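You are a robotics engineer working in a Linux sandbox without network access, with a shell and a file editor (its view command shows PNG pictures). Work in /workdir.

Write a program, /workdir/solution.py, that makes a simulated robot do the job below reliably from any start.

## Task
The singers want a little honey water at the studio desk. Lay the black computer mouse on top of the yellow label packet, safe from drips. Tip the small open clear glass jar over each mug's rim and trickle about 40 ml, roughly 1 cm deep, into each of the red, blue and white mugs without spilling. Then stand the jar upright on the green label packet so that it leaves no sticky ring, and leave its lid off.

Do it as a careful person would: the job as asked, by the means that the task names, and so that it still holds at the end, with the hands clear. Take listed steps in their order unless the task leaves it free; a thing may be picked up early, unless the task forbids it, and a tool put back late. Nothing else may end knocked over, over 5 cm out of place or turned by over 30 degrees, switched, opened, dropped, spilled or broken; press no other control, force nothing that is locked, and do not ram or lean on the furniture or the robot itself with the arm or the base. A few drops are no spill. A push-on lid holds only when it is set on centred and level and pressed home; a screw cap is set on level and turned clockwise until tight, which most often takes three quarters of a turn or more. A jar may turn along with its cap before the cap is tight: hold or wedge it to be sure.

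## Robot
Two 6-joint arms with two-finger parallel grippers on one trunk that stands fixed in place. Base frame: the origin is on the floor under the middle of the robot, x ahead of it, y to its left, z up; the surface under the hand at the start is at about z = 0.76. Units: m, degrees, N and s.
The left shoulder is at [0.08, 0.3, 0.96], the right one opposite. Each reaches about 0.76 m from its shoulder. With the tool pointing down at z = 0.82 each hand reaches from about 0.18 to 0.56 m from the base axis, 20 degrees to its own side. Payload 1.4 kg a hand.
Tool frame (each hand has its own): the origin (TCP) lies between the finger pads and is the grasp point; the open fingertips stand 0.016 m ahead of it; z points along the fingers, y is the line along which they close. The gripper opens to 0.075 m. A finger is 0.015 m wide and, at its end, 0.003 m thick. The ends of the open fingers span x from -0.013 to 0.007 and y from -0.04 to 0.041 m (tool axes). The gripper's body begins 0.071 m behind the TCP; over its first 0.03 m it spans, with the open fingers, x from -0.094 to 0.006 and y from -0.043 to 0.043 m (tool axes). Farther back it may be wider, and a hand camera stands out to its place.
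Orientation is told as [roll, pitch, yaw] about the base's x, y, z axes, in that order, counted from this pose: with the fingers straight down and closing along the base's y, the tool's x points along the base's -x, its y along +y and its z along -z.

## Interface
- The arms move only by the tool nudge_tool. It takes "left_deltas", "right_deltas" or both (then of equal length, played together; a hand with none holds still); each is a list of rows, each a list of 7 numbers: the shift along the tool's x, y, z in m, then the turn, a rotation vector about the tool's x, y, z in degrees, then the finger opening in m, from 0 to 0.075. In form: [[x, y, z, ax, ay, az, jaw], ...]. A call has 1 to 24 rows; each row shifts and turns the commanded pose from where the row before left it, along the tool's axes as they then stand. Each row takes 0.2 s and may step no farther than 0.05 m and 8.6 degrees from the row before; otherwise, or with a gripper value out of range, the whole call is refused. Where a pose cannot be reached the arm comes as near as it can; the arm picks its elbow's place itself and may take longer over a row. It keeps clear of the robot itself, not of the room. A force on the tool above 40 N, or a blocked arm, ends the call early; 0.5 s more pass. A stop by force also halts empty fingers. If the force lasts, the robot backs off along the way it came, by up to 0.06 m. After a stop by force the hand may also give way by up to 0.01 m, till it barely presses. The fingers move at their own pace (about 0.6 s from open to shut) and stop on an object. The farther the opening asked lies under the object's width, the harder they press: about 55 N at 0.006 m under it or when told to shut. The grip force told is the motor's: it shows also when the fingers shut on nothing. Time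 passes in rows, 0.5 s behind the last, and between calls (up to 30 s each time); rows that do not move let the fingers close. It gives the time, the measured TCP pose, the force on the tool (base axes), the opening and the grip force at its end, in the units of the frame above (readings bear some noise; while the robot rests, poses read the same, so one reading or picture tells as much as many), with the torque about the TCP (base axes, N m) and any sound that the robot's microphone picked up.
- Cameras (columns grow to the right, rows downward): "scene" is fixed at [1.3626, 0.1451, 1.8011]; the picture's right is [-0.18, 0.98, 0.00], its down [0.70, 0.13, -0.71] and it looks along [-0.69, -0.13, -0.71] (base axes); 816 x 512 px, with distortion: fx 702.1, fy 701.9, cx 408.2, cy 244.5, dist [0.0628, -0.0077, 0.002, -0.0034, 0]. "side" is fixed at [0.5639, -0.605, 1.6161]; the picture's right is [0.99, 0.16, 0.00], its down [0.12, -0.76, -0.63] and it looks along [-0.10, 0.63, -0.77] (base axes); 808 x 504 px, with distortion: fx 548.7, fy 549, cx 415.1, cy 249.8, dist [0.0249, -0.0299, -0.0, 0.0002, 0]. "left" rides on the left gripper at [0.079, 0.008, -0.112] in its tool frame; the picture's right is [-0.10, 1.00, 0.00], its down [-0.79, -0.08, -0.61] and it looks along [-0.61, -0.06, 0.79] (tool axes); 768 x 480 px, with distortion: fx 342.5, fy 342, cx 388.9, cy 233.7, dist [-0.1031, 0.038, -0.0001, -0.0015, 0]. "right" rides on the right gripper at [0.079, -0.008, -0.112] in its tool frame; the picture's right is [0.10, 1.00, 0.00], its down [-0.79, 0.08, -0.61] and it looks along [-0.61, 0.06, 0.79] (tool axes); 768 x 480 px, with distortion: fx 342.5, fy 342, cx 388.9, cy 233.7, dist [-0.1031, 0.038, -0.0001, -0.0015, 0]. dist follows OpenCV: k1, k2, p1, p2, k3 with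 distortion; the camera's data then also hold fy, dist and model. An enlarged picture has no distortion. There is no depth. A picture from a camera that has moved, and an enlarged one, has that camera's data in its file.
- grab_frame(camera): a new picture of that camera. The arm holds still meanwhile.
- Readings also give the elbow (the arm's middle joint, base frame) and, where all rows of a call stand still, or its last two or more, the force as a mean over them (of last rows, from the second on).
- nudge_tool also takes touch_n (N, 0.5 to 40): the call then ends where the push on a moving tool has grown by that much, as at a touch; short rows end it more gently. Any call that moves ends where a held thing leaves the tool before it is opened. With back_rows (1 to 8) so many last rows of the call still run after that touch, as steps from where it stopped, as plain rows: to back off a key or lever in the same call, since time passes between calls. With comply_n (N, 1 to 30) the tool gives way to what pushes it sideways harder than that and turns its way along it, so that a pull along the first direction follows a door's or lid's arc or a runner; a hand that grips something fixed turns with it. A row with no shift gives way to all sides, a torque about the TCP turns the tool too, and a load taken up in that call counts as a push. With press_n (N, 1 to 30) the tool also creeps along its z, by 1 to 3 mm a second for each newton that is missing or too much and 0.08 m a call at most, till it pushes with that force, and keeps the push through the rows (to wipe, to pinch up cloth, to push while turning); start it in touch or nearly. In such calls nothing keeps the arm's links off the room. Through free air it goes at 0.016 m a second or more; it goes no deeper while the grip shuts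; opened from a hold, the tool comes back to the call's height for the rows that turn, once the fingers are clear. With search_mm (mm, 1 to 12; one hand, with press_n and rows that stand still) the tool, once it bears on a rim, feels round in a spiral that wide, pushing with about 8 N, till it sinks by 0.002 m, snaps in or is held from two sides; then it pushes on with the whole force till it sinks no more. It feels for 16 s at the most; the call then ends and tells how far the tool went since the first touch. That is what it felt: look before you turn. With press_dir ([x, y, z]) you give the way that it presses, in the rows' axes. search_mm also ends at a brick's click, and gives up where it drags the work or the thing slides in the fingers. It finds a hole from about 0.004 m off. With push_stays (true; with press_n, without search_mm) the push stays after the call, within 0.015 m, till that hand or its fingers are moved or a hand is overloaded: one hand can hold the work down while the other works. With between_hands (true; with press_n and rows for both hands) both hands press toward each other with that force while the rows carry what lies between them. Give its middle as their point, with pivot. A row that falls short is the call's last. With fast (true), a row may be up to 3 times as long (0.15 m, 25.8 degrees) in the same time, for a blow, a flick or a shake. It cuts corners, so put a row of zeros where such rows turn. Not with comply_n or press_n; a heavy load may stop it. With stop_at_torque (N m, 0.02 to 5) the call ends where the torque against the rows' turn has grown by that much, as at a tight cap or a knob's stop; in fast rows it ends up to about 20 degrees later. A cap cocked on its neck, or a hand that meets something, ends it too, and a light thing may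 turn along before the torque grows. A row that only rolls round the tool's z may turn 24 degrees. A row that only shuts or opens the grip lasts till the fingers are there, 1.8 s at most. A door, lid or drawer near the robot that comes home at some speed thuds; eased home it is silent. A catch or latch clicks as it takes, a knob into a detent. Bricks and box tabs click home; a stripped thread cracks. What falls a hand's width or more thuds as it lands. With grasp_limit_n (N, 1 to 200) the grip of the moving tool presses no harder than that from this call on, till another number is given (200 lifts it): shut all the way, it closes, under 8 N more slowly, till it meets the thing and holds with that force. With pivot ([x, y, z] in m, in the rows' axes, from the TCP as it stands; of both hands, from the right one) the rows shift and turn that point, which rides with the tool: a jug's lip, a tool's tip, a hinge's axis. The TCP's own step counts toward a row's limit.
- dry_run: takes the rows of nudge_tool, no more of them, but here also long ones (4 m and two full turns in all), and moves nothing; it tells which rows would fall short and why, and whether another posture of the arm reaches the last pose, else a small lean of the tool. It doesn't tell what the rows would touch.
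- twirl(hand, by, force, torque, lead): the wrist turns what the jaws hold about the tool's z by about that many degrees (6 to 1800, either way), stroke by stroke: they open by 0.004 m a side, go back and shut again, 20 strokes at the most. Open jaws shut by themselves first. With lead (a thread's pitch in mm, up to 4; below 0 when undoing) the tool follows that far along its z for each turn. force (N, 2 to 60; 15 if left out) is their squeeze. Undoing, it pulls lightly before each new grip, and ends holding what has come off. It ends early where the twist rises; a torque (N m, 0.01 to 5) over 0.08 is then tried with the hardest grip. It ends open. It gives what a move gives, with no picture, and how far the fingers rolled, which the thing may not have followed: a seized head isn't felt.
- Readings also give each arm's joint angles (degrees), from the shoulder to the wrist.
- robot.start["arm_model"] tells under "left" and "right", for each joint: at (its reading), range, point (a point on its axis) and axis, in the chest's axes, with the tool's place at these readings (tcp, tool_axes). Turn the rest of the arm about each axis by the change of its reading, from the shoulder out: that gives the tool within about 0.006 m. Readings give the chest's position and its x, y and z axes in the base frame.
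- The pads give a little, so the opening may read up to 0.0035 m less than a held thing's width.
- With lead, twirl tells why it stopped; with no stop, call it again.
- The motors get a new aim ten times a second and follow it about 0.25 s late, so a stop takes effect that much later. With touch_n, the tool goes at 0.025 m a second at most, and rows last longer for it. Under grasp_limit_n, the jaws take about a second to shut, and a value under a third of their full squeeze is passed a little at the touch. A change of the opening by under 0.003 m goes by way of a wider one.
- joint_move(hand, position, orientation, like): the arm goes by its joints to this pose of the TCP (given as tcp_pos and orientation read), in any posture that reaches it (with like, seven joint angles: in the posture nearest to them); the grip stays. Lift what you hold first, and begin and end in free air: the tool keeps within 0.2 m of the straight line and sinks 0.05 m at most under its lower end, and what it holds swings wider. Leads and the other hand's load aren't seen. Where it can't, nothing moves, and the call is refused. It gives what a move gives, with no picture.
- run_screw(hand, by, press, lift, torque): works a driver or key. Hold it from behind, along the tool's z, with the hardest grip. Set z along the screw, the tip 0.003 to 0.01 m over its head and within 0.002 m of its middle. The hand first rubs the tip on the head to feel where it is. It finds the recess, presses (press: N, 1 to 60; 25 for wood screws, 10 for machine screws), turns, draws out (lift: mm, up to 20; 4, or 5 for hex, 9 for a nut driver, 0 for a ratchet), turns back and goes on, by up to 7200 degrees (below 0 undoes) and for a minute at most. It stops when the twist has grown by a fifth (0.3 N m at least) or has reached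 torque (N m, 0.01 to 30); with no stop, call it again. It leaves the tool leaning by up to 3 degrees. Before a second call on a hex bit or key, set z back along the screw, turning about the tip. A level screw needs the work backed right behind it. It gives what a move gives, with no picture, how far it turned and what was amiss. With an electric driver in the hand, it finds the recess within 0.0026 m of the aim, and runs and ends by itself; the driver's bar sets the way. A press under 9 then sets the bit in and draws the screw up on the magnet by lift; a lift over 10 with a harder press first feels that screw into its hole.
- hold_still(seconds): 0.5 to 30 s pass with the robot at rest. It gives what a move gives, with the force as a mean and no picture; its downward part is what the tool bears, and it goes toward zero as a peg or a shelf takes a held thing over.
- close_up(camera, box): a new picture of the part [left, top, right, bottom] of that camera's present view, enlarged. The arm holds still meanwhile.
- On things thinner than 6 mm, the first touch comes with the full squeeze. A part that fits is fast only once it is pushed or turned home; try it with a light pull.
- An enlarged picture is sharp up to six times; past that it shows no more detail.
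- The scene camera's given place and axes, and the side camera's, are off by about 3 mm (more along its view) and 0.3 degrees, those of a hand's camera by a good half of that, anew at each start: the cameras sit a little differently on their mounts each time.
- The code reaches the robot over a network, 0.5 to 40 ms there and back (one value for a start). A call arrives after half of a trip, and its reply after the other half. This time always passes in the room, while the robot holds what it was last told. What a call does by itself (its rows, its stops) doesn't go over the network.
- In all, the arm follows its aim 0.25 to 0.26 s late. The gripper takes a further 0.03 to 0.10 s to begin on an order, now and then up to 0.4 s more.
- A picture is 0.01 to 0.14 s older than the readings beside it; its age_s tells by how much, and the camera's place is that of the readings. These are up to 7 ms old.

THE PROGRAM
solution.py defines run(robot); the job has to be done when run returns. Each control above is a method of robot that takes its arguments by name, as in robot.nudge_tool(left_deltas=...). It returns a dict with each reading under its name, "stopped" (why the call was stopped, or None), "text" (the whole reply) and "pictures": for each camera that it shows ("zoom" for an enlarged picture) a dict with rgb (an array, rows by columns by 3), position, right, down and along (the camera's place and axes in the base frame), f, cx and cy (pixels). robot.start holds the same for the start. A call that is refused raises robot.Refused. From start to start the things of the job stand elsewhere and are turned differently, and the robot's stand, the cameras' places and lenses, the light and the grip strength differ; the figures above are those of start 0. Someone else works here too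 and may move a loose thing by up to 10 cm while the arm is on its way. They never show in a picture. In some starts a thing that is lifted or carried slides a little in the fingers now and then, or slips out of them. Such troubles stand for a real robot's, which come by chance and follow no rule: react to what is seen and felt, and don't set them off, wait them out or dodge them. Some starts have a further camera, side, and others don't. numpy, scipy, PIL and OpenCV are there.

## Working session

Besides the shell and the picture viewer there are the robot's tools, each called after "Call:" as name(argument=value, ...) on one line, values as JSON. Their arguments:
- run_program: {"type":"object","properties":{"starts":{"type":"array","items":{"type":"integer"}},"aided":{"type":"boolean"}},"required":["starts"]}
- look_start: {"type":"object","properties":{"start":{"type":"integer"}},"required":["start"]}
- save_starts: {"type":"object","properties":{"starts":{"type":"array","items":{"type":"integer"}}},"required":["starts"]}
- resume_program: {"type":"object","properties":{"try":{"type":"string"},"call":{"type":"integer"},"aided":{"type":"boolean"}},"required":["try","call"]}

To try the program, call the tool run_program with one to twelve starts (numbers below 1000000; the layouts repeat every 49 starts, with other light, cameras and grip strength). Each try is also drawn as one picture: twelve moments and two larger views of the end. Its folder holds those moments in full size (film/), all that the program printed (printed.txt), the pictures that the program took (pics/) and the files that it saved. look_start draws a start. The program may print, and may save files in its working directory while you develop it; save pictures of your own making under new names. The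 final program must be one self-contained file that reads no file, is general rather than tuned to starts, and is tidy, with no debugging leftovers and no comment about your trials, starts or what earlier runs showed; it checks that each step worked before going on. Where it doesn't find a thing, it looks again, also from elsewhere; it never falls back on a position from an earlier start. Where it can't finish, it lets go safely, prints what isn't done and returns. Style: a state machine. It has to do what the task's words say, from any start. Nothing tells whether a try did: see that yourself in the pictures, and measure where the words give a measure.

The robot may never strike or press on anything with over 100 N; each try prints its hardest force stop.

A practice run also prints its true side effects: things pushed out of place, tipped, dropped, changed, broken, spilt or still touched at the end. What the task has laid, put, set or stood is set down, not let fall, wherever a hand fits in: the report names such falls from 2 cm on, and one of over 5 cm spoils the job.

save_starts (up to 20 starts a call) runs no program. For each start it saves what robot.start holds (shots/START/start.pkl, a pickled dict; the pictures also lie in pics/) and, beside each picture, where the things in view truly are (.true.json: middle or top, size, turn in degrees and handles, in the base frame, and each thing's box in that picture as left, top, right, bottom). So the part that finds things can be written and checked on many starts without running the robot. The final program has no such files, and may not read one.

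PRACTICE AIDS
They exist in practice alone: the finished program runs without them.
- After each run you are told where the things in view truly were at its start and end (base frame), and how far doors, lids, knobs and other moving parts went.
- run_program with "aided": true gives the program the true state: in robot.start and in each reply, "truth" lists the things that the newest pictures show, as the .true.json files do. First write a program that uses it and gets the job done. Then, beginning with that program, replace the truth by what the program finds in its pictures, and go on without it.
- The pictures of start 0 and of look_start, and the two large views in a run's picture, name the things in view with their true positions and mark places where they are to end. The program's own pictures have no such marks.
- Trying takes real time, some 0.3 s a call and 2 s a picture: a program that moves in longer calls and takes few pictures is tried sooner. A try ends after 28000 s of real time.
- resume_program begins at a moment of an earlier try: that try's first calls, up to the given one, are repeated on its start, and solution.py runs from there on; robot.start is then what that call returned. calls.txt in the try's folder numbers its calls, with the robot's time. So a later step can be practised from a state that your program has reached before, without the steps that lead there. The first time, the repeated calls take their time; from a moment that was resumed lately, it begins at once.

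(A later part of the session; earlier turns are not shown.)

```bash
cd /workdir && cat src/c_view.py src/d_world.py
```

```text
# ----------------------------------------------------------------------------------------------
# Pictures
# ----------------------------------------------------------------------------------------------

def camera_pose(picture):
    pose = shift(*picture["position"])
    axes = np.stack([picture["right"], picture["down"], picture["along"]], 1)
    pose[:3, :3] = Rotation.from_matrix(axes).as_matrix()
    return pose


def sample(image, pixels):
    """Interpolated values of an image at pixels given as rows by columns by (u, v)."""
    pixels = np.ascontiguousarray(pixels, np.float32)
    return cv2.remap(image, pixels, None, cv2.INTER_LINEAR, borderMode=cv2.BORDER_REPLICATE)


def ramp(value, low, high):
    return np.clip((value - low) / (high - low), 0, 1)


# Colours by log(red / green), log(green / blue) and log(green).
TINTS = {
    "red": lambda a, b, light: ramp(a, 0.35, 0.6),
    "blue": lambda a, b, light: ramp(-b, 0.12, 0.3),
    "green": lambda a, b, light: ramp(-a, 0.12, 0.3) * ramp(b, 0.1, 0.22),
    "yellow": lambda a, b, light: ramp(b, 0.45, 0.7) * ramp(-a, -0.45, -0.3),
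    "white": lambda a, b, light: ramp(-abs(b), -0.22, -0.1) * ramp(-abs(a), -0.35, -0.2) * ramp(light, 3.2, 3.6),
    "black": lambda a, b, light: ramp(-abs(b), -0.22, -0.1) * ramp(-abs(a), -0.25, -0.12) * ramp(-light, -4.8, -4.4),
    "wood": lambda a, b, light: ramp(b, 0.1, 0.2) * ramp(a, 0.03, 0.09) * ramp(-a, -0.5, -0.35),
}


class View:
    """One picture with its lens. Points are given in the camera's frame."""

    def __init__(self, camera, picture):
        self.camera = camera
        self.rgb = np.asarray(picture["rgb"], np.float32)
        self.size = np.array(self.rgb.shape[1::-1])
        self.focal = np.array([picture["f"], picture.get("fy", picture["f"])])
        self.centre = np.array([picture["cx"], picture["cy"]]) - 0.5
        self.distortion = picture.get("dist", np.zeros(5))
        self.blurred, self.grains, self.tints = {}, {}, {}

    def project(self, points):
        k1, k2, p1, p2, k3 = self.distortion
        depth = np.maximum(points[..., 2], 1e-3)
        x, y = np.clip(points[..., 0] / depth, -9, 9), np.clip(points[..., 1] / depth, -9, 9)
        r2 = np.minimum(x * x + y * y, 2.5)
        gain = 1 + r2 * (k1 + r2 * (k2 + r2 * k3))
        u = x * gain + 2 * p1 * x * y + p2 * (r2 + 2 * x * x)
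        v = y * gain + 2 * p2 * x * y + p1 * (r2 + 2 * y * y)
        return np.stack([u, v], -1) * self.focal + self.centre

    def covers(self, pixels, margin=3):
        return np.all((pixels > margin) & (pixels < self.size - 1 - margin), axis=-1)

    def trace(self, points, tangents):
        """Pixels of outline points, and the outline's normals there."""
        pixels = self.project(points)
        along = unit(self.project(points + 1e-4 * tangents) - pixels)
        return pixels, along[..., ::-1] * [1, -1]

    def tones(self, blur):
        """The blurred picture on a logarithmic scale, where contrast doesn't depend on the light."""
        if blur not in self.blurred:
            self.blurred[blur] = np.log(cv2.GaussianBlur(self.rgb, (0, 0), blur) + 12)
        return self.blurred[blur]

    def edges(self, pixels, normals, reach):
        """Offsets and strengths (0 to 1) of the edges within reach along each normal."""
        blur = 0.7 if reach < 10 else 1.4
        offsets = np.arange(-reach - 2 * blur, reach + 2.1 * blur, blur)
        line = pixels[:, None] + offsets[:, None] * normals[:, None]
        along = blur * (normals[:, ::-1] * [-1, 1])[:, None]
        strips = [sample(self.tones(blur), line + k * along) for k in (-1.5, 0, 1.5)]
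        strip = np.mean(strips, axis=0)
        slope = np.linalg.norm(strip[:, 2:] - strip[:, :-2], axis=2)
        askew = np.linalg.norm(strips[2] - strips[0], axis=2)[:, 2:-2] / 1.5
        before, here, after = slope[:, :-2], slope[:, 1:-1], slope[:, 2:]
        peak = (here > before) & (here >= after) & (here > 0.04) & (askew < 0.5 * here)
        vertex = np.clip(0.5 * (after - before) / np.maximum(2 * here - before - after, 1e-6), -1, 1)
        return offsets[2:-2] + blur * vertex, peak * here ** 2 / (here ** 2 + 0.2 ** 2)

    def grain(self, blur):
        """How clearly edges run at each pixel, as a vector at twice the angle of their normal."""
        if blur not in self.grains:
            tones = self.tones(0.7 if blur < 3 else 1.4)
            du, dv = (cv2.Scharr(tones, cv2.CV_32F, *order) / 16 for order in ((1, 0), (0, 1)))
            uu, vv, uv = (du * du).sum(2), (dv * dv).sum(2), (du * dv).sum(2)
            grain = np.dstack([uu - vv, 2 * uv]) / (uu + vv + 0.15 ** 2)[..., None]
            self.grains[blur] = cv2.GaussianBlur(grain, (0, 0), blur / 2)
        return self.grains[blur]

    def tint(self, colour):
        """How well each pixel has the named colour, from 0 to 1."""
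        if colour not in self.tints:
            red, green, blue = cv2.split(self.tones(0.7))
            self.tints[colour] = np.float32(TINTS[colour](red - green, green - blue, green))
        return self.tints[colour]

    def agreement(self, pixels, normals, blur):
        """For rows of an outline's pixels, how well the picture's edges follow it at each, from -1 to 1."""
        doubled = np.stack([normals[:, 0] ** 2 - normals[:, 1] ** 2, 2 * normals[:, 0] * normals[:, 1]], 1)
        return np.einsum("hpc,pc->hp", sample(self.grain(blur), pixels), doubled) * self.covers(pixels)

    def match_outline(self, pixels, normals, blur):
        return self.agreement(pixels, normals, blur).mean(1)

    def match_colour(self, pixels, colour):
        return (sample(self.tint(colour), pixels) * self.covers(pixels)).mean(1)


# ----------------------------------------------------------------------------------------------
# The estimate: one Kalman filter holds the things' places and the errors of cameras and arms.
# ----------------------------------------------------------------------------------------------

def read_pose(reply, hand):
    pose = shift(*reply[hand + "_tcp_pos"])
    pose[:3, :3] = Rotation.from_euler("xyz", reply[hand + "_orientation"], degrees=True).as_matrix()
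    return pose @ spin(Y, np.pi)


class Belief:
    """A normal distribution over named groups of six numbers."""

    def __init__(self, keys):
        self.slots = {key: slice(6 * k, 6 * k + 6) for k, key in enumerate(keys)}
        self.mean = np.zeros(6 * len(keys))
        self.cov = np.zeros((len(self.mean),) * 2)

    def __getitem__(self, key):
        return self.mean[self.slots[key]]

    def loosen(self, key, spread, keep=1.0):
        """Keep a share of what is known of a group, and add new doubt."""
        slot = self.slots[key]
        share = np.ones(len(self.mean))
        share[slot] = keep
        self.mean = self.mean * share
        self.cov = self.cov * np.outer(share, share)
        self.cov[slot, slot] += np.diag(np.square(spread))

    def slopes(self, pose_of, keys):
        """How a pose shifts and turns, about the base's origin, with each of the numbers."""
        undo, slopes = inverse(pose_of()), np.zeros((6, len(self.mean)))
        for index in np.r_[tuple(self.slots[key] for key in keys)]:
            self.mean[index] += 1e-6
            change = pose_of() @ undo
            self.mean[index] -= 1e-6
            slopes[:, index] = change[[0, 1, 2, 2, 0, 1], [3, 3, 3, 1, 2, 0]] / 1e-6
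        return slopes


# An outline as it should show in a view. slopes: the thing's move against the camera for each
# number of the belief; flow: the pixels' move for each part of that; noise: the model's own error.
Sighting = namedtuple("Sighting", "name pixels normals skin flow slopes noise scale share roughness")


class World:
    def __init__(self, start):
        self.cameras = list(start["pictures"])
        self.fixed = [camera for camera in self.cameras if camera not in HANDS]
        self.lenses = {camera: View(camera, picture) for camera, picture in start["pictures"].items()}
        self.chains = {hand: Chain(start["arm_model"][hand], np.array(start["chest position"])) for hand in HANDS}
        self.belief = Belief([*SHAPES, *[("mount", camera) for camera in self.cameras],
                              *[(error, hand) for hand in HANDS for error in ARM_ERRORS]])
        self.mounts, self.joints, self.openings = {}, {}, {}
        self.anchors, self.holders = {}, {}
        self.handles, self.redness = {}, {}
        self.weights, self.load_points = dict.fromkeys(HANDS, 0.0), dict.fromkeys(HANDS, np.zeros(3))
        for camera, picture in start["pictures"].items():
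            self.mounts[camera] = camera_pose(picture)
            if camera in HANDS:
                self.mounts[camera] = inverse(read_pose(start, camera)) @ self.mounts[camera]
            self.belief.loosen(("mount", camera), HAND_MOUNT_ERROR if camera in HANDS else FIXED_MOUNT_ERROR)
        for hand in HANDS:
            for error, spread in ARM_ERRORS.items():
                self.belief.loosen((error, hand), spread)
        self.take_readings(start)

    def take_readings(self, reply):
        for hand in HANDS:
            joints = self.chains[hand].solve(read_pose(reply, hand))[0]
            keep = np.exp(-np.linalg.norm(joints - self.joints.get(hand, joints)) / PLAY_TRAVEL)
            self.belief.loosen(("play", hand), ARM_ERRORS["play"] * np.sqrt(1 - keep ** 2), keep)
            self.joints[hand], self.openings[hand] = joints, reply[hand + "_opening"]

    # Where everything is believed to be.

    def torques(self, hand, joints):
        """What the thing in a hand adds to the load on each joint."""
        return self.weights[hand] * self.chains[hand].levers(joints, self.load_points[hand])

    def joint_errors(self, hand, joints):
        belief = self.belief
        return belief["offset", hand] + belief["play", hand] + belief["flex", hand] * self.torques(hand, joints)

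    def tool(self, hand):
        return self.chains[hand].tool(self.joints[hand] + self.joint_errors(hand, self.joints[hand]))

    def eye(self, camera):
        mount = self.mounts[camera] @ from_step(self.belief["mount", camera])
        return self.tool(camera) @ mount if camera in HANDS else mount

    def pose(self, name):
        if name in HANDS:
            return self.tool(name)
        if self.holders[name]:
            return self.tool(self.holders[name]) @ from_step(self.belief[name]) @ self.anchors[name]
        return self.anchors[name] @ from_step(self.belief[name])

    def distance(self, name, points):
        """How far points (base frame) are from a thing."""
        pose = self.pose(name)
        if name in MUGS:
            pose = pose @ MUG.handle_turns[np.argmax(self.handles[name])]
        return SHAPES[name].distance(carry(inverse(pose), points))

    def standing(self):
        return [name for name in self.anchors if not self.holders[name]]

    def held(self, hand):
        return next((name for name in self.anchors if self.holders[name] == hand), None)

    def grip(self, name):
        """The pose of the tool in the frame of the thing that it holds."""
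        return inverse(self.pose(name)) @ self.tool(self.holders[name])

    def mug(self, colour):
        return sorted(MUGS, key=lambda name: np.mean(self.redness[name]))[("blue", "white", "red").index(colour)]

    def goal(self, name):
        """The middle of the top of the packet on which a thing is to end."""
        return self.pose(GOALS[name]) @ shift(z=PACKET.height)

    def at_goal(self, name):
        if not {name, GOALS[name]} <= set(self.standing()):
            return False
        return bool(np.all(np.abs(inverse(self.goal(name)) @ self.pose(name))[:3, 3] < [0.024, 0.012, 0.006]))

    def put(self, name, pose, spread):
        """Start afresh with a thing that stands upright, about so far from this pose."""
        turn_spread = 8 * DEG if len(SHAPES[name].turns) > 1 else 0
        self.anchors[name], self.holders[name] = shift(*pose[:3, 3]) @ spin(Z, bearing(pose[:3, 0])), None
        self.belief.loosen(name, [spread, spread, 0.0003, 0.001, 0.001, turn_spread], keep=0)
        self.handles[name], self.redness[name] = np.zeros(len(MUG.handle_turns)), [0.0]

    def attach(self, name, hand, in_tool):
        """Start afresh with a thing that rides in a hand."""
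        self.anchors[name], self.holders[name] = in_tool, hand
        self.belief.loosen(name, IN_GRIP * np.repeat([0.002, 1.2 * DEG], 3), keep=0)
        self.load_points[hand] = (in_tool @ shift(z=SHAPES[name].balance))[:3, 3]

    def forget(self, name):
        self.anchors.pop(name, None)

    # What a camera should see.

    def hidden(self, view, points, own=None):
        """Which points (base frame) the view misses: out of the picture, or behind a thing or an arm."""
        eye = self.eye(view.camera)
        local = carry(inverse(eye), points)
        pixels = view.project(local)
        hidden = ~view.covers(pixels) | (local[:, 2] < 0.03)
        if own in HANDS:
            return hidden
        lengths = np.linalg.norm(local, axis=1)[:, None]
        rays = unit(eye[:3, 3] - points)
        probes = points[:, None] + rays[:, None] * np.minimum(np.arange(0.002, 0.3, 0.008), lengths)[..., None]
        for name in self.anchors:
            if name != own:
                hidden |= self.distance(name, probes).min(1) < 0.002
        for hand in HANDS:
            if hand == view.camera:
                mask = np.zeros(view.rgb.shape[:2], np.uint8)
                for piece in GRIPPER.pieces(self.openings[hand]):
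                    hull = cv2.convexHull(np.int32(view.project(carry(inverse(eye) @ self.tool(hand), piece))))
                    cv2.fillConvexPoly(mask, hull, 1)
                    cv2.polylines(mask, [hull], True, 1, round(view.focal[0] / 35))
                hidden |= sample(mask, pixels[None])[0] > 0
            else:
                centres, radii = self.arm_balls(hand, self.tool(hand), self.openings[hand])
                offsets = centres - points[:, None]
                along = np.clip(np.einsum("pbc,pc->pb", offsets, rays), 0, lengths)
                hidden |= (np.linalg.norm(offsets - along[..., None] * rays[:, None], axis=2) < radii + 0.01).any(1)
        return hidden

    def arm_balls(self, hand, tools, opening):
        """Centres and radii of balls that fill the hand and the arm's links at these tool poses."""
        chain, balls = self.chains[hand], GRIPPER.balls(opening)
        frames = chain.frames(chain.solve(tools)[0])
        centres = [carry(tools, balls[:, :3])] + [carry(f, link[:, :3]) for f, link in zip(frames, LINK_BALLS)]
        return np.concatenate(centres, axis=-2), np.vstack([balls, *LINK_BALLS])[:, 3]

    def sightings(self, view, names):
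        def arm_keys(hand):
            return [(error, hand) for error in ARM_ERRORS if hand in HANDS]

        camera, found = view.camera, []
        eye = self.eye(camera)
        undo = inverse(eye)
        eye_slopes = self.belief.slopes(lambda: self.eye(camera), [("mount", camera), *arm_keys(camera)])
        for name in names:
            pose = self.pose(name)
            seen_from = (inverse(pose) @ eye)[:3, 3]
            if name in HANDS:
                (points, tangents), keys, roughness = GRIPPER.outline(self.openings[name]), arm_keys(name), 0.5
                skin = points
            else:
                (points, tangents), skin = SHAPES[name].outline(seen_from), SHAPES[name].skin(seen_from)
                keys, roughness = [name, *arm_keys(self.holders[name])], 2.0 if name == "mouse" else 1.0
            shown = ~self.hidden(view, carry(pose, points), name)
            if shown.sum() < 16 or shown.mean() < 0.2:
                continue
            points, tangents = carry(pose, points[shown]), tangents[shown] @ (undo @ pose)[:3, :3].T
            pixels, normals = view.trace(carry(undo, points), tangents)
            middle = points.mean(0)
            moves = [*np.eye(3), *[np.cross(axis, points - middle) for axis in np.eye(3)]]
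            flow = np.stack([view.project(carry(undo, points + 1e-5 * m)) - pixels for m in moves], -1) / 1e-5
            slopes = self.belief.slopes(lambda: self.pose(name), keys) - eye_slopes
            slopes[:3] += np.cross(slopes[3:].T, middle).T
            ray = middle - eye[:3, 3]
            scale = view.focal[0] / np.linalg.norm(ray)
            noise = np.diag([0.0003 ** 2 + (0.3 / scale) ** 2] * 3 + [(0.5 * DEG) ** 2] * 3)
            noise[:3, :3] += np.outer(ray, ray) * (0.008 + 0.3 / (0.08 * scale)) ** 2
            found.append(Sighting(name, pixels, normals, view.project(carry(undo @ pose, skin)), flow, slopes,
                                  noise * roughness ** 2, scale, shown.mean(), max(roughness, 1.0)))
        return found

    def doubt(self, sighting):
        """How the middle of a sighting moves with the belief, and its covariance in pixels."""
        slopes = sighting.flow.mean(0) @ sighting.slopes
        return slopes, slopes @ self.belief.cov @ slopes.T + np.eye(2) * max(1.0, 0.001 * sighting.scale) ** 2

    # Fitting the belief to a picture.

    def snap(self, view, name):
        """Pull the belief to the best match of one outline within its range of doubt."""
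        for sighting in self.sightings(view, [name]):
            slopes, doubt = self.doubt(sighting)
            blur = int(np.clip(round(0.002 * sighting.scale), 1, 6))
            shifts = np.stack(grid(*[np.arange(-r, r, max(0.7 * blur, r / 35))
                                     for r in 3.5 * np.sqrt(np.diag(doubt))]), 1)
            oddness = np.einsum("hi,ij,hj->h", shifts, np.linalg.inv(doubt), shifts)
            score = (view.match_outline(sighting.pixels + shifts[:, None], sighting.normals, blur)
                     + 0.15 * view.match_colour(sighting.skin + shifts[:, None], SKINS[name]) - 0.004 * oddness)
            gain = self.belief.cov @ slopes.T @ np.linalg.inv(doubt)
            if score.max() > 0.25:
                self.belief.mean = self.belief.mean + gain @ shifts[np.argmax(score)]
                self.belief.cov = self.belief.cov - gain @ doubt @ gain.T

    def refine(self, view, names, mean, cov, reaches=(0.006, 0.003, 0.0015)):
        """Update the prior (mean, cov) by the edges near the outlines; gives each outline's share of hits."""
        belief, support = self.belief, {}
        belief.cov = cov
        for reach in reaches:
            seen = self.sightings(view, names)
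            if not seen:
                belief.mean, belief.cov = mean, cov
                return {}
            slopes = np.vstack([s.slopes for s in seen])
            doubt = slopes @ cov @ slopes.T + block_diag(*[s.noise for s in seen])
            firmness, expected = np.linalg.inv(doubt), slopes @ (mean - belief.mean)
            edges = [view.edges(s.pixels, s.normals, max(4.0, 1.5 * reach * s.scale)) for s in seen]
            flows = [np.einsum("pc,pcm->pm", s.normals, s.flow) for s in seen]
            moves = np.zeros(len(slopes))
            for width in np.geomspace(0.6 * reach, 0.3 * reach, 6):
                weights, pulls = [], []
                for s, (offsets, strengths), flow, move in zip(seen, edges, flows, moves.reshape(-1, 6)):
                    sigma = max(0.8, width * s.scale, 0.0004 * s.roughness * s.scale)
                    chances = strengths * np.exp(-0.5 * ((offsets - (flow @ move)[:, None]) / sigma) ** 2)
                    total = chances.sum(1)
                    weight = 1 / ((total + 0.2) * (2 * max(0.8, 0.0005 * s.scale)) ** 2)
                    weights.append(flow.T @ (flow * (weight * total)[:, None]))
                    pulls.append(flow.T @ (weight * (chances * offsets).sum(1)))
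                    support[s.name] = float(np.mean(total > 0.04))
                information = block_diag(*weights)
                moves = np.linalg.solve(firmness + information, firmness @ expected + np.concatenate(pulls))
            belief.mean = mean + cov @ slopes.T @ firmness @ (moves - expected)
        clarity = np.linalg.solve(np.eye(len(doubt)) + information @ doubt, information)
        learnt = cov @ slopes.T @ clarity @ slopes @ cov
        belief.cov = cov - (learnt + learnt.T) / 2

        # A thing that fits only when it is shifted far along the desk is not where it was.
        for k, s in enumerate(seen):
            level = slice(6 * k, 6 * k + 2)
            spread = np.linalg.inv(clarity[level, level] + np.eye(2))
            offset = spread @ (firmness @ (moves - expected))[level]
            if s.name in self.standing() and offset @ np.linalg.solve(spread + 0.002 ** 2 * np.eye(2), offset) > 20:
                support[s.name] = 0.0
        return {s.name: support[s.name] for s in seen}

    def observe(self, view, names):
        """Learn from a picture. Tells how well each thing shows in it (0 to 1), where it can tell."""
        def accepted(support):
            return [name for name in support if support[name] > SHAPES[name].least_support]

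        belief = self.belief
        seen = sorted(self.sightings(view, names), key=lambda s: (s.name in GOALS) * 0.4 - s.share)
        if not seen:
            return {}
        names = [s.name for s in seen]
        mean, priors, trials = belief.mean.copy(), [belief.cov.copy()], []
        if view.camera in HANDS and len(names) > 1:
            belief.loosen(("play", view.camera), 3 * ARM_ERRORS["play"])
            priors.append(belief.cov)
        for first, widened in zip(*grid(range(min(len(names), 4)), range(len(priors)))):
            belief.mean, belief.cov = mean.copy(), priors[widened]
            for name in names[first:] + names[:first]:
                self.snap(view, name)
            support = self.refine(view, names, mean, priors[widened])
            trials.append((sum(support.values()) - 0.4 * widened, support, belief.mean, priors[widened]))
            if len(accepted(support)) >= min(len(names), 3):
                break
        _, support, belief.mean, cov = max(trials, key=lambda trial: trial[0])
        support.update(self.refine(view, accepted(support), mean, cov, (0.003, 0.0015)))
        for name in set(accepted(support)) & set(MUGS):
            self.weigh_handle(view, name)
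            self.weigh_colour(view, name)
        return {s.name: support.get(s.name, 0) for s in seen if s.name in accepted(support) or s.share > 0.6}

    def observe_fingers(self, view):
        self.refine(view, [view.camera], self.belief.mean.copy(), self.belief.cov)

    def weigh_handle(self, view, name):
        """Add what a picture says for and against each direction of a mug's handle."""
        local = inverse(self.eye(view.camera)) @ self.pose(name)
        blur = int(np.clip(round(0.002 * view.focal[0] / np.linalg.norm(local[:3, 3])), 2, 8))
        outlines = [[carry(turn, part) for part in MUG.handle_outline(inverse(local @ turn)[:3, 3])]
                    for turn in MUG.handle_turns]
        points, tangents = join(*outlines)
        pixels, normals = view.trace(carry(local, points), tangents @ local[:3, :3].T)
        votes = view.agreement(pixels[None], normals, blur)[0] - 0.06
        votes[self.hidden(view, carry(self.pose(name), points), name)] = 0
        directions = np.repeat(np.arange(len(outlines)), [len(outline[0]) for outline in outlines])
        self.handles[name] += np.bincount(directions, votes, len(outlines))

    def weigh_colour(self, view, name):
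        local = inverse(self.eye(view.camera)) @ self.pose(name)
        points = MUG.glaze(inverse(local)[:3, 3])
        points = points[~self.hidden(view, carry(self.pose(name), points), name)]
        if len(points):
            pixels = view.project(carry(local, points))[None]
            self.redness[name].append((view.match_colour(pixels, "red") - view.match_colour(pixels, "blue"))[0])

    def follow_slide(self, view):
        """Fit the held jar anew, and tell whether it has moved between the pads.

        The hand's own camera shows a shift well; a turn shows only from afar."""
        belief, hand = self.belief, self.holders["jar"]
        before = self.anchors["jar"], belief.mean, belief.cov
        now, trials = inverse(self.grip("jar")), []
        if view.camera == hand:
            guesses, spread = now @ shift(z=-np.arange(0, 0.022, 0.004)), np.repeat([0.004, 0], 3)
        else:
            guesses, spread = spin(Y, np.arange(-18, 19, 6) * DEG) @ now, np.repeat([0, 5 * DEG], 3)
        for guess in guesses:
            self.anchors["jar"], belief.mean, belief.cov = guess, *before[1:]
            belief.loosen("jar", IN_GRIP * spread, keep=0)
            mean, cov = belief.mean, belief.cov
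            if view.camera != hand:
                self.snap(view, "jar")
            support = self.refine(view, ["jar"], mean, cov).get("jar", 0)
            trials.append((support, apart(inverse(now), self.grip("jar"), 0.003, 4 * DEG), inverse(self.grip("jar"))))
        self.anchors["jar"], belief.mean, belief.cov = before
        support, change, in_tool = max(trials, key=lambda trial: trial[0] - 0.02 * trial[1])
        slid = support > JAR.least_support and change > 1
        if slid:
            self.attach("jar", hand, in_tool)
        return slid

    # Searching the desk.

    def search(self, view, name, count):
        """The free places at which the view best shows such a thing, as (score, pose)."""
        shape, colour, undo = SHAPES[name], SKINS[name], inverse(self.eye(view.camera))

        def pixels_at(spots, points):
            return view.project(np.float32(carry(undo, spots))[:, None] + np.float32(points @ undo[:3, :3].T))

        spots = np.stack(grid(np.arange(0.05, 0.92, 0.004), np.arange(-0.68, 0.72, 0.004), [DESK_Z]), 1)
        spots = spots[(np.hypot(spots[:, 0], spots[:, 1]) > 0.22) & (np.hypot(spots[:, 0], spots[:, 1]) < 0.94)]
        for other in self.standing():
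            gaps = self.distance(other, spots + [0, 0, 0.01])
            if SHAPES[other] is PACKET and name in GOALS:
                spots[gaps < 0, 2] += PACKET.height
            elif not (shape is PACKET and other in GOALS):
                spots = spots[np.linalg.norm(spots[:, :2] - self.pose(other)[:2, 3], axis=1) > 0.062]
        spots = spots[view.covers(pixels_at(spots, np.array([[0, 0, shape.height / 2]]))[:, 0])]
        tiles = np.floor(spots[:, :2] / 0.06) @ [1000, 1] + spots[:, 2]
        found = []
        for tile in np.unique(tiles):
            here = spots[tiles == tile]
            tinted = view.match_colour(pixels_at(here, arc(0.025, 0.9 * shape.height, spacing=0.012)[0]), colour)
            on_desk = view.match_colour(pixels_at(here, arc(0.085, 0, spacing=0.035)[0]), "wood")
            here = here[(on_desk > 0.15) & (tinted >= shape.least_tint)]
            if len(here) == 0:
                continue
            middle = shift(*here.mean(0))
            blur = int(np.clip(round(0.003 * view.focal[0] / (undo @ middle)[2, 3]), 2, 6))
            for turn in spin(Z, shape.turns):
                local = undo @ middle @ turn
                eye = inverse(local)[:3, 3]
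                points, tangents = shape.outline(eye)
                normals = view.trace(carry(local, points), tangents @ local[:3, :3].T)[1]
                score = (view.match_outline(pixels_at(here, carry(turn, points)), normals, blur)
                         + shape.tint_weight * view.match_colour(pixels_at(here, carry(turn, shape.skin(eye))), colour))
                found.append((score.max() / (1 + shape.tint_weight), shift(*here[np.argmax(score)]) @ turn))
        best = []
        for score, pose in sorted(found, key=lambda hit: -hit[0]):
            if len(best) < count and all(np.linalg.norm((pose - other)[:3, 3]) > 0.04 for _, other in best):
                best.append((score, pose))
        return best
```

```bash
cd /workdir && cat src/e_arm.py src/f_plan.py
```

```text
# ----------------------------------------------------------------------------------------------
# Moving an arm
# ----------------------------------------------------------------------------------------------

class Setback(Exception):
    """A step didn't work."""


class Arm:
    """Takes the true tool along given poses, making up for joint errors, sag and friction."""

    def __init__(self, robot, world, hand):
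        self.robot, self.world, self.hand = robot, world, hand
        self.chain = world.chains[hand]
        self.command, self.doubt = world.joints[hand].copy(), 0.5  # the joints' aim, which the robot doesn't tell
        self.jaw = OPEN

    def sag(self, joints):
        return self.world.torques(self.hand, joints) / STIFFNESS

    def lead(self):
        """How far the command is ahead of each joint, apart from the sag."""
        joints = self.world.joints[self.hand]
        return self.command + self.sag(joints) - joints

    def reckon(self, sense):
        """Correct the notion of the command by how far the joints trail it after a move in this sense."""
        lead = told = self.lead()
        lead = lead - BEND * (lead[2] - np.clip(lead[2], -2 * FRICTION[2], 2 * FRICTION[2]))
        lead = lead + self.doubt * np.abs(sense) * (1.2 * sense * FRICTION - lead)
        self.command = self.command + np.clip(lead, -3 * FRICTION, 3 * FRICTION) - told
        self.doubt = max(0.2, 0.7 * self.doubt)

    def follow(self, poses, weight=None):
        """Play one row for each pose, while the weight borne changes to the given one."""
        world, hand = self.world, self.hand
        begin = reached = world.joints[hand]
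        lead, sense = self.lead(), np.zeros(6)
        aims = [self.chain.tool(self.command)]
        weights = np.linspace(world.weights[hand], world.weights[hand] if weight is None else weight, len(poses) + 1)
        for joints, borne in zip(self.chain.solve(np.array(poses))[0], weights[1:]):
            world.weights[hand] = borne
            goal = joints - world.joint_errors(hand, joints)
            moving = np.abs(goal - reached) > 0.08 * DEG
            sense, reached = np.where(moving, np.sign(goal - reached), sense), np.where(moving, goal, reached)
            lead = lead + sense * np.clip(FRICTION - sense * lead, 0, 1.5 * FRICTION)
            aim = self.chain.confine(goal + lead - self.sag(goal))
            pose = self.chain.tool(aim)
            aims.extend(between(aims[-1], pose, apart(aims[-1], pose, 0.049, 8.5 * DEG)))
        rows = [[*(to_step(inverse(a) @ b) / np.repeat([1, DEG], 3)).tolist(), self.jaw]
                for a, b in zip(aims, aims[1:] + aims[-1:])]
        for first in range(0, len(rows), 24):
            reply = self.robot.nudge_tool(**{hand + "_deltas": rows[first:first + 24]})
            world.take_readings(reply)
            if reply["stopped"]:
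                world.weights[hand] *= world.openings[hand] > LEAST_HOLD
                self.command, self.doubt = world.joints[hand] - self.sag(world.joints[hand]), 1.0
                raise Setback(reply["stopped"])
        self.command = aim
        self.reckon(sense * (np.abs(world.joints[hand] - begin) > 0.15 * DEG))

    def slide(self, goal, pace=0.012):
        """Go straight, by so many metres a row."""
        tool = self.world.tool(self.hand)
        self.follow(between(tool, goal, max(3, apart(tool, goal, pace, 5 * DEG))))

    def travel(self, goal):
        tool = self.world.tool(self.hand)
        way = np.array([tool, *self.chain.sweep(tool, goal, apart(tool, goal, 0.025, 6 * DEG))])
        self.follow([*way[1:-1], *between(way[-2], goal, 3)])

    def stay(self, weight=None):
        """Hold the pose while the fingers move, or a load is taken up or given over."""
        self.follow([self.world.tool(self.hand)] * 3, weight)


# ----------------------------------------------------------------------------------------------
# Planning. Candidates are weighed by a cost that grows as joints near their limits and as the arm
# nears other things; it is infinite for what can't be done. A grip is a tool pose in a thing's frame.
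# ----------------------------------------------------------------------------------------------

# side: 1 tips the jar to the hand's left, -1 to its right; forward: turned so far toward the fingertips;
# heading: of the stream, from the arm's outward direction.
Pour = namedtuple("Pour", "side forward heading")

# How to take a thing, how many mugs to serve with that grip, and whether it then goes to its packet.
Plan = namedtuple("Plan", "cost hand grip count to_packet", defaults=(np.inf, None, None, 0, True))

# Height, dip and cost of the grips round the jar. Higher ones reach farther, and hold less surely.
JAR_GRIPS = [(0.044, 29 * DEG, 0.0), (0.039, 35 * DEG, 0.1), (0.037, 42 * DEG, 1.0),
             (0.050, 25 * DEG, 1.5), (0.056, 22 * DEG, 6.0)]
REGRIP_COST = 14.0
EARLY_COST = 15.0  # of standing the jar on its packet before all mugs are served


def shortfall(room, ample, least):
    """The cost of having less room than ample; it climbs steeply near the least that will do."""
    lack = np.clip((ample - room) / (ample - least), 0, 1)
    return np.where(room > least, 4 * lack ** 2 + 30 * lack ** 8, np.inf)


def lowest(poses, balls):
    return (carry(poses, balls[:, :3])[..., 2] - balls[:, 3]).min(-1)


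def stretch(first, last, count):
    """For each pair of poses that are turned alike, so many on the line between them."""
    shares = np.linspace(0, 1, count)[:, None, None]
    return first[:, None] * (1 - shares) + last[:, None] * shares


class Planner:
    def __init__(self, world):
        self.world = world
        self.hand_balls = GRIPPER.balls(OPEN)

    def swung(self, hand, outward):
        return shift(*self.world.chains[hand].foot) @ spin(Z, outward if hand == "left" else -outward)

    def lookout(self, hand, outward):
        """A high pose of the hand, from which its camera sees the desk. The jar stays upright."""
        if self.world.held(hand) != "jar":
            return self.swung(hand, outward) @ shift(0.33, 0, 0.04) @ pointing(0, 70 * DEG)
        grip = self.world.grip("jar")
        return (self.swung(hand, outward) @ shift(0.42, 0, 0.03)
                @ spin(Z, -bearing(grip[:3, 2])) @ shift(*-grip[:3, 3]) @ grip)

    def lookout_for(self, hand, name):
        swing = bearing(self.world.pose(name)[:3, 3] - self.world.chains[hand].foot)
        return self.lookout(hand, swing if hand == "left" else -swing)

    def raised(self, hand, tools, name=None, grips=None):
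        """Tool poses lifted, with their load, to the height of travel."""
        low = lowest(tools, self.hand_balls)
        if name:
            low = np.minimum(low, lowest(tools @ inverse(grips), SHAPES[name].balls))
        return self.world.chains[hand].drawn_in(shift(z=np.maximum(CRUISE_Z - low, 0)) @ tools)[0]

    def strain(self, hand, ways):
        """The cost of each way (a row of tool poses) for the joints."""
        chain = self.world.chains[hand]
        joints, spare = chain.solve(ways)
        readings = joints - self.world.belief["offset", hand]
        rooms = np.delete(np.concatenate([readings - chain.limits[:, 0], chain.limits[:, 1] - readings], -1), 2, -1)
        return shortfall(rooms.min((1, 2)), 14 * DEG, 0) + shortfall(spare.min(1), 0.018, -0.002)

    def crowding(self, hand, ways, name):
        """The cost of each way for the arm's nearness to the desk, the other arm and all things but one."""
        world = self.world
        centres, radii = world.arm_balls(hand, ways, OPEN)
        beside_other = carry(inverse(self.swung(HANDS[hand == "left"], PARKED)), centres)
        gaps = [world.distance(other, centres) for other in world.standing() if other != name]
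        gaps.append(box_distance(beside_other, (-0.1, -0.08, -0.1), (0.38, 0.08, 0.5)))
        cost = sum(shortfall((gap - radii).min((1, 2)), 0.016, -0.002) for gap in gaps)
        return cost + shortfall((centres[..., 2] - radii)[..., radii > 0].min((1, 2)) - DESK_Z, 0.006, -0.006)

    def site_costs(self, hand, name, places, grips):
        """The cost of taking a thing up at each place, or of leaving it there, with each grip."""
        world = self.world
        places, grips = np.broadcast_arrays(places, grips)
        tools = places @ grips
        backs = tools @ shift(z=-BACK)
        loaded = stretch(tools, self.raised(hand, tools, name, grips), 6)
        ways = np.concatenate([loaded, stretch(backs, tools, 4)[:, 1:3], stretch(backs, self.raised(hand, backs), 5)], 1)
        costs = self.strain(hand, ways)
        open_ = np.isfinite(costs)
        if open_.any():
            costs[open_] += self.crowding(hand, ways[open_], name)
            load = carry((loaded @ inverse(grips)[:, None])[open_], SHAPES[name].balls[:, :3])
            for other in world.standing():
                if other != name and SHAPES[other] is not PACKET:
                    costs[open_] += shortfall(world.distance(other, load).min((1, 2)), 0.008, -0.012)
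        return costs

    def setting(self, hand, name, grip, place=None):
        """The cost of the best way to leave a thing at a place (or on its packet), and its pose in that frame."""
        leans = [0, -4 * DEG, 4 * DEG] if self.world.held(hand) else [0]
        along, turn, lean = grid([0, -0.012, 0.012], np.arange(0, 360, 5) * DEG, leans)
        spots = shift(along) @ spin(Z, turn) @ grip @ spin(Y, lean) @ inverse(grip)
        costs = (self.site_costs(hand, name, (self.world.goal(name) if place is None else place) @ spots, grip)
                 + 80 * np.abs(along) + np.abs(lean) / DEG + 2 * (name == "mouse") * np.cos(turn) ** 2)
        return costs.min(), spots[np.argmin(costs)]

    def plan_mouse(self):
        """The best way to take the mouse to its packet: across its waist, with the fingertips on the desk."""
        end, skew, roll, dip = (DEG * angle for angle in grid([-90, 90], range(-12, 13, 6), range(-6, 7, 3),
                                                              range(40, 101, 5)))
        grips = spin(Z, end + skew) @ spin(X, roll) @ pointing(0, dip) @ shift(z=-0.008)
        grips = shift(z=-lowest(grips, self.hand_balls[self.hand_balls[:, 3] == 0])) @ grips
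        awkwardness = (skew / (8 * DEG)) ** 2 + (roll / (2.5 * DEG)) ** 2 + ((dip - 75 * DEG) / (30 * DEG)) ** 2
        best = Plan()
        for hand in HANDS:
            costs = self.site_costs(hand, "mouse", self.world.pose("mouse"), grips) + awkwardness
            for k in np.argsort(costs)[:25]:
                if costs[k] < best.cost:
                    plan = Plan(costs[k] + self.setting(hand, "mouse", grips[k])[0], hand, grips[k])
                    best = min(best, plan, key=lambda plan: plan.cost)
        return best

    def pour_poses(self, hand, mug, grip, pour, tilts):
        """Tool poses with the lip over the mug and all above the rims, and how far they are short of its middle."""
        side, forward, heading = (np.asarray(value)[..., None] for value in pour)
        chain, centre = self.world.chains[hand], self.world.pose(mug)[:3, 3]
        jars = (shift(*centre) @ spin(Z, bearing(centre - chain.foot) + side * heading)
                @ shift(-0.004) @ spin(Y, tilts) @ shift(-JAR.lip_radius, 0, -JAR.height)
                @ spin(Z, side * (forward - np.pi / 2) - bearing(grip[:3, 2])))
        low = np.minimum(lowest(jars, JAR.balls), lowest(jars @ grip, self.hand_balls))
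        floor = np.interp(tilts, [0, 45 * DEG], [CRUISE_Z, centre[2] + MUG.height + RIM_GAP])
        return chain.drawn_in(shift(z=floor - low) @ jars @ grip)

    def pour_costs(self, hand, mug, grip, content, pours):
        """The cost of pouring a portion of the content in each way. The stream has to miss the lower finger."""
        pours = Pour(*np.atleast_1d(*pours))
        tilts = np.r_[np.linspace(0, JAR.brim_tilt(content), 4), JAR.brim_tilt(content - PORTION) + OVERSHOOT]
        ways, short = self.pour_poses(hand, mug, grip, pours, tilts)
        stream = spin(Z, bearing(grip[:3, 2]) + pours.side * (np.pi / 2 - pours.forward)) @ shift(0.038, 0, 0.093)
        gaps = np.linalg.norm(stream[:, None, :3, 3] - carry(grip, GRIPPER.crests(JAR.width)), axis=2).min(1)
        return (self.strain(hand, ways) + shortfall(gaps, 0.016, 0.009) + shortfall(-short[:, 3:].max(1), 0, -0.021)
                + np.abs(pours.forward - 15 * DEG) / (10 * DEG) + ((pours.heading - 95 * DEG) / (70 * DEG)) ** 2)

    def pouring(self, hand, mug, grip, content):
        """The cost of the best way to pour into a mug, and that way."""
        pours = Pour(*grid([1, -1], np.array([9, 12, 15, 22, 30]) * DEG, np.arange(20, 171, 6) * DEG))
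        costs = self.pour_costs(hand, mug, grip, content, pours)
        return costs.min(), Pour(*(value[np.argmin(costs)] for value in pours))

    def plan_jar(self, mugs, content):
        """The first leg of the best way to serve the mugs. Where no grip reaches all, the jar is gripped anew."""
        options = []
        for hand in HANDS:
            for height, dip, cost in JAR_GRIPS:
                grips = shift(z=height) @ pointing(np.arange(0, 360, 4) * DEG, dip) @ shift(z=-0.004)
                taking = self.site_costs(hand, "jar", self.world.pose("jar"), grips)
                taking += 0.3 * self.world.chains[hand].solve(self.world.pose("jar") @ grips)[0][:, 4] ** 2
                grip = grips[np.argmin(taking)]
                pours = [self.pouring(hand, mug, grip, content - k * PORTION)[0] for k, mug in enumerate(mugs)]
                sites = {False: taking.min() + cost / 2, True: self.setting(hand, "jar", grip)[0] + cost / 2}
                options.append((hand, grip, pours, sites))

        def best_leg(served, on_packet):
            return min((Plan(sites[on_packet] + sum(pours[served:count]) + sites[to_packet] + cost,
                             hand, grip, count, to_packet)
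                        for hand, grip, pours, sites in options for (count, to_packet), cost in to_go.items()),
                       key=lambda plan: plan.cost)

        to_go = {(len(mugs), True): 0.0}
        for served in reversed(range(len(mugs))):
            for on_packet in (True, False):
                to_go[served, on_packet] = best_leg(served, on_packet).cost + REGRIP_COST + EARLY_COST * on_packet
        return best_leg(0, False)
```

```bash
cd /workdir && cat src/g_job.py; cat dev/rec.py dev/lib.py
```

```text
# ----------------------------------------------------------------------------------------------
# Looking
# ----------------------------------------------------------------------------------------------

class Eyes:
    """Takes the pictures that keep the estimate up to date."""

    def __init__(self, robot, world):
        self.robot, self.world = robot, world

    def view(self, camera):
        return View(camera, self.robot.grab_frame(camera=camera)["pictures"][camera])

    def zoom(self, camera, name):
        """An enlarged view of a thing, or None where it is hidden from the camera."""
        lens = self.world.lenses[camera]
        for sighting in self.world.sightings(lens, [name]):
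            margin = 0.035 * sighting.scale
            corners = np.clip([sighting.pixels.min(0) - margin, sighting.pixels.max(0) + margin], 0, lens.size)
            reply = self.robot.close_up(camera=camera, box=corners.astype(int).ravel().tolist())
            return View(camera, reply["pictures"]["zoom"])
        return None

    def inspect(self, camera, name):
        """Whether an enlarged view shows a thing where it is believed to be; None if it can't tell."""
        view = self.zoom(camera, name)
        support = view and self.world.observe(view, [name]).get(name)
        return None if support is None else support > SHAPES[name].least_support + 0.06

    def jar_slid(self, hand):
        views = (self.zoom(camera, "jar") for camera in self.world.fixed)
        turned = next((self.world.follow_slide(view) for view in views if view), False)
        return self.world.follow_slide(self.view(hand)) or turned

    def is_gone(self, name, suspected):
        """Ask the fixed cameras; where neither can tell, a suspicion stands."""
        for camera in self.world.fixed:
            there = self.inspect(camera, name)
            if there:
                return False
            suspected = suspected or there is not None
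        return suspected

    def review(self, hand, targets=()):
        """Look with a hand's camera, making sure of the targets. Forgets and tells what has left its place."""
        world = self.world
        support = world.observe(self.view(hand), world.standing())
        unsure = [name for name in world.standing()
                  if support.get(name, name not in targets) <= SHAPES[name].least_support]
        gone = [name for name in unsure if self.is_gone(name, name in support)]
        for name in gone:
            world.forget(name)
        return gone

    def watch(self, hand, *targets):
        gone = self.review(hand, targets)
        if gone:
            raise Setback("not where it was: " + ", ".join(gone))

    def missing(self):
        return [name for name in SHAPES if name not in self.world.anchors]

    def search(self, camera):
        """Look for the missing things, and keep those finds that an enlarged picture bears out."""
        view = self.view(camera)
        for name in self.missing():
            for _, pose in self.world.search(view, name, 3):
                self.world.put(name, pose, 0.015)
                if self.inspect(camera, name):
                    break
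                self.world.forget(name)


# ----------------------------------------------------------------------------------------------
# The job
# ----------------------------------------------------------------------------------------------

class State(Enum):
    RISE = auto()
    SURVEY = auto()
    DECIDE = auto()
    TAKE = auto()
    POUR = auto()
    SET_DOWN = auto()
    RECOVER = auto()
    GIVE_UP = auto()
    END = auto()


class Job:
    """Each state's method does its step and names the next state, or raises a Setback."""

    def __init__(self, robot):
        self.robot = robot
        self.world = World(robot.start)
        self.planner = Planner(self.world)
        self.eyes = Eyes(robot, self.world)
        self.arms = {hand: Arm(robot, self.world, hand) for hand in HANDS}
        self.served = dict.fromkeys(SERVING_ORDER, 0.0)
        self.name, self.plan = None, Plan(hand=HANDS[0])  # the thing at work, and how it is handled
        self.round = []  # the colours to serve with that grip
        self.origin = None  # where the thing was taken up
        self.way_back = []  # the poses by which the hand came down

    def run(self):
        steps = {State.RISE: self.rise, State.SURVEY: self.survey, State.DECIDE: self.decide,
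                 State.TAKE: self.take, State.POUR: self.pour, State.SET_DOWN: self.set_down,
                 State.RECOVER: self.recover, State.GIVE_UP: self.give_up}
        state, setbacks = State.RISE, 0
        while state is not State.END:
            try:
                state = steps[state]()
            except (Setback, self.robot.Refused) as trouble:
                print(f"{state.name}: {trouble}")
                setbacks += 1
                state = (State.RECOVER if setbacks <= MOST_SETBACKS else
                         State.GIVE_UP if setbacks <= MOST_SETBACKS + 2 else State.END)
        print("Not done: " + "; ".join(self.undone()) if self.undone() else "The job is done.")

    @property
    def hand(self):
        return self.plan.hand

    @property
    def arm(self):
        return self.arms[self.hand]

    @property
    def content(self):
        return JAR.full - sum(self.served.values())

    def unserved(self):
        return [colour for colour in SERVING_ORDER if self.served[colour] < LEAST_PORTION]

    def undone(self):
        return ([f"the {name} is not on the {GOALS[name]}" for name in GOALS if not self.world.at_goal(name)]
                + [f"the {colour} mug lacks its portion" for colour in self.unserved()])

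    # The states.

    def rise(self):
        for hand, arm in self.arms.items():
            arm.slide(shift(z=0.07) @ self.world.tool(hand))
        return State.SURVEY

    def survey(self):
        """Check the known things and find the others, from as many lookouts as it takes."""
        for outward in LOOKOUTS:
            for hand in sorted(HANDS, key=lambda hand: hand != self.hand):
                self.arms[hand].travel(self.planner.lookout(hand, outward))
                self.eyes.review(hand, GOALS if hand != self.hand else ())
            for camera in [*self.world.fixed, *HANDS]:
                if self.eyes.missing():
                    self.eyes.search(camera)
            if not self.eyes.missing():
                return State.DECIDE
        print("Not found: " + ", ".join(self.eyes.missing()))
        return State.GIVE_UP

    def decide(self):
        world = self.world
        if world.held(self.hand):
            return State.POUR if set(self.round) & set(self.unserved()) else State.SET_DOWN
        if not self.undone():
            return State.END
        if not world.at_goal("mouse"):
            name, plan = "mouse", self.planner.plan_mouse()
        else:
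            name, plan = "jar", self.planner.plan_jar([world.mug(colour) for colour in self.unserved()], self.content)
        if not np.isfinite(plan.cost):
            raise Setback(f"no way to handle the {name}")
        self.name, self.plan, self.round = name, plan, self.unserved()[:plan.count]
        return State.TAKE

    def take(self):
        world, hand, name, arm, shape = self.world, self.hand, self.name, self.arm, SHAPES[self.name]

        def grasp(back=0.0, height=shape.touch):
            return shift(z=height) @ world.pose(name) @ self.plan.grip @ shift(z=-back)

        other = HANDS[hand == "left"]
        self.arms[other].travel(self.planner.lookout(other, PARKED))
        arm.travel(self.planner.lookout_for(hand, name))
        self.eyes.watch(hand, name)
        world.observe_fingers(self.eyes.view(hand))
        arm.travel(self.planner.raised(hand, grasp(BACK)))
        self.eyes.watch(hand, name)
        self.approach(lambda: grasp(BACK), 0.05, name)
        self.approach(grasp, 0.025, name)
        if shape.touch:
            arm.slide(grasp(height=-shape.touch), 0.003)

        self.origin, deviation = world.pose(name), to_step(inverse(world.tool(hand)) @ grasp(height=0))
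        world.forget(name)
        arm.jaw = 0.0
        arm.stay()
        if not -0.007 < world.openings[hand] - shape.width < 0.003:
            raise Setback(f"the fingers missed the {name}")
        world.attach(name, hand, from_step(IN_GRIP * deviation) @ inverse(self.plan.grip))
        self.way_back = []
        arm.stay(shape.weight + (name == "jar") * NEWTON_PER_ML * self.content)
        self.lift()
        self.check_hold()
        return State.DECIDE

    def pour(self):
        world, hand, arm, content = self.world, self.hand, self.arm, self.content
        colour = self.unserved()[0]
        mug = world.mug(colour)
        way = self.planner.pouring(hand, mug, world.grip("jar"), content)[1]

        def poses(tilts):
            return self.planner.pour_poses(hand, mug, world.grip("jar"), way, np.atleast_1d(tilts))[0]

        def grip_serves():
            grip = world.grip("jar")
            return grip[2, 3] < JAR.highest_grip and np.isfinite(self.planner.pour_costs(hand, mug, grip, content, way))

        if not grip_serves():
            self.round, self.plan = [], self.plan._replace(to_packet=False)
            raise Setback("the jar has to be gripped anew")
        arm.travel(poses(0)[0])
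        self.eyes.watch(hand, mug)
        if self.check_hold():
            return State.POUR
        poise = JAR.brim_tilt(content) - POISE
        peak = JAR.brim_tilt(content - PORTION + self.served[colour]) + OVERSHOOT
        for tilts in np.split(np.linspace(0, poise, 17)[1:], 2):
            self.way_back.append(world.tool(hand))
            arm.follow(poses(tilts))
            self.eyes.watch(hand, mug)
        if self.check_hold() and not grip_serves():
            raise Setback("the jar slid in the fingers")
        self.approach(lambda: poses(poise)[0], 0.025, mug, slack=2.5)

        tipping, righting = poses(poise + np.array(TIPPING) * (peak - poise)), poses(peak - RIGHTING)
        self.served[colour] = PORTION
        arm.follow(tipping, JAR.weight + NEWTON_PER_ML * self.content)
        self.served[colour] += self.content - JAR.capacity(lean_of(world.pose("jar")) - OVERSHOOT)
        arm.follow(righting)
        arm.follow(poses(np.linspace(peak - RIGHTING[-1], 0, 10)[1:]))
        self.way_back = []
        self.check_hold()
        return State.DECIDE

    def set_down(self):
        """Put the thing on its packet, or else back where it stood, to be gripped anew."""
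        world, name = self.world, self.name
        if self.plan.to_packet:
            if not np.isfinite(self.planner.setting(self.hand, name, world.grip(name))[0]):
                self.plan = self.plan._replace(to_packet=False)
                raise Setback(f"this grip doesn't bring the {name} to the {GOALS[name]}")
            self.leave(lambda: world.goal(name), GOALS[name])
            if not world.at_goal(name):
                raise Setback(f"the {name} didn't come to rest on the {GOALS[name]}")
        else:
            self.leave(lambda: self.origin)
        return State.SURVEY

    def recover(self):
        self.back_off()
        return State.DECIDE if self.world.held(self.hand) and not self.eyes.missing() else State.SURVEY

    def give_up(self):
        self.back_off()
        if self.world.held(self.hand):
            self.leave(lambda: self.origin)
        return State.END

    # Moves that several states share.

    def approach(self, goal, stride, *targets, slack=1.0):
        """Go to a pose that rests on what is seen, with a look after each stride."""
        world, hand = self.world, self.hand

        def miss():
            return np.max(np.abs(to_step(inverse(world.tool(hand)) @ goal())) / NEAR_ENOUGH)

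        strides = int(np.ceil(apart(world.tool(hand), goal(), stride, 30 * DEG)))
        for left in [*range(strides, 0, -1), 1, 1]:
            if miss() > slack:
                self.way_back.append(world.tool(hand))
                self.arm.slide(between(world.tool(hand), goal(), left)[0])
                self.eyes.watch(hand, *targets)
        if miss() > slack + 2:
            raise Setback("the hand didn't get to its place")

    def lift(self):
        world, name = self.world, self.world.held(self.hand)
        self.arm.slide(self.planner.raised(self.hand, world.tool(self.hand), name, name and world.grip(name)), 0.008)

    def check_hold(self):
        """Make sure that the thing is still in the hand. Tells whether it has slid there."""
        world, hand, grip = self.world, self.hand, self.world.grip(self.name)
        if world.openings[hand] < LEAST_HOLD:
            raise Setback(f"the {self.name} has left the fingers")
        if self.name != "jar":
            return False
        by_neck = world.openings[hand] < JAR.width - 0.01 and grip[2, 3] < JAR.neck - 0.012
        if by_neck:
            world.attach("jar", hand, inverse(shift(z=JAR.neck - grip[2, 3]) @ grip))
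        return self.eyes.jar_slid(hand) or by_neck

    def leave(self, place, *targets):
        """Set the held thing down at a place, let go of it and draw the hand away."""
        world, hand, name, arm = self.world, self.hand, self.name, self.arm
        cost, spot = self.planner.setting(hand, name, world.grip(name), place())
        if not np.isfinite(cost):
            raise Setback(f"no way to set the {name} down")

        def above(height):
            return shift(z=height) @ place() @ spot @ world.grip(name)

        arm.travel(self.planner.raised(hand, above(0), name, world.grip(name)))
        self.eyes.watch(hand, *targets)
        self.check_hold()
        self.approach(lambda: above(0.014), 0.05, *targets)
        self.check_hold()
        arm.slide(above(-0.002), 0.003)
        arm.follow([above(-0.003)] * 3, 0.0)
        pose = world.pose(name)
        pose[2, 3] = place()[2, 3]
        world.put(name, pose, 0.004)
        self.way_back = [world.tool(hand) @ shift(z=-BACK)]
        self.back_off()
        self.eyes.watch(hand, name)

    def back_off(self):
        """Open a hand that holds nothing, go back the way it came, and up to the height of travel."""
        world, hand, arm = self.world, self.hand, self.arm
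        if world.held(hand) and world.openings[hand] < LEAST_HOLD:
            world.forget(world.held(hand))
        if not world.held(hand) and arm.jaw < OPEN:
            arm.jaw = OPEN
            arm.stay(0.0)
        while self.way_back:
            arm.slide(self.way_back.pop(), 0.008)
        self.lift()


def run(robot):
    Job(robot).run()
import pickle,time
class Rec:
    def __init__(s,robot):
        s._r=robot; s.start=robot.start; s.Refused=robot.Refused; s.log=[('start',{},s._strip(robot.start))]
    def _strip(s,r):
        r=dict(r)
        r['pictures']={c:{**{k:v for k,v in p.items() if k!='rgb'},'jpg':cv2.imencode('.jpg',p['rgb'][...,::-1],[1,97,cv2.IMWRITE_JPEG_SAMPLING_FACTOR,cv2.IMWRITE_JPEG_SAMPLING_FACTOR_444])[1]} for c,p in (r.get('pictures') or {}).items()}
        return r
    def __getattr__(s,n):
        f=getattr(s._r,n)
        def g(**k):
            t=time.time(); r=f(**k); q=s._strip(r); q['wall']=time.time()-t; s.log.append((n,k,q)); return r
        return g
    def save(s): pickle.dump(s.log,open('log.pkl','wb'))
def run(robot):
    robot=Rec(robot)
    try: main(robot)
    finally: robot.save(); print(' '*3000)
import sys,os,time
os.environ['OPENBLAS_NUM_THREADS']='1'
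sys.path.insert(0,'/workdir/dev')
from util import *; from montage import montage
for _f in sorted(glob.glob('/workdir/src/*.py')): exec(compile(open(_f).read(),_f,'exec'))
np.set_printoptions(precision=2,suppress=True,linewidth=190)
def tpose(tr,n):
    t=tr[n.split()[0]]; return shift(*t['xy'],t['foot_top_z'][0])@spin(Z,t['yaw']*DEG)
def overlay(w,v,sup=None):
    im=gam(v.rgb)
    for s in w.sightings(v,list(w.anchors)+[h for h in HANDS if h==v.camera]):
        dots(im,s.pixels,(0,255,0) if not sup or sup.get(s.name,1)>(SHAPES[s.name].least_support if s.name in SHAPES else .5) else (0,0,255),1.2)
        if sup and s.name in sup: cv2.putText(im,'%.2f'%sup[s.name],tuple(int(x) for x in s.pixels.mean(0)),0,.6,(255,0,255),2)
    return im
def world_at(L,i):
    st=dict(L[0][2]); st['pictures']={c:dec(p) for c,p in st['pictures'].items()}; w=World(st)
    import copy
    d=copy.deepcopy(L[i][2]['w']); b=d.pop('belief'); w.__dict__.update(d); w.belief.__dict__.update(b); return w
```

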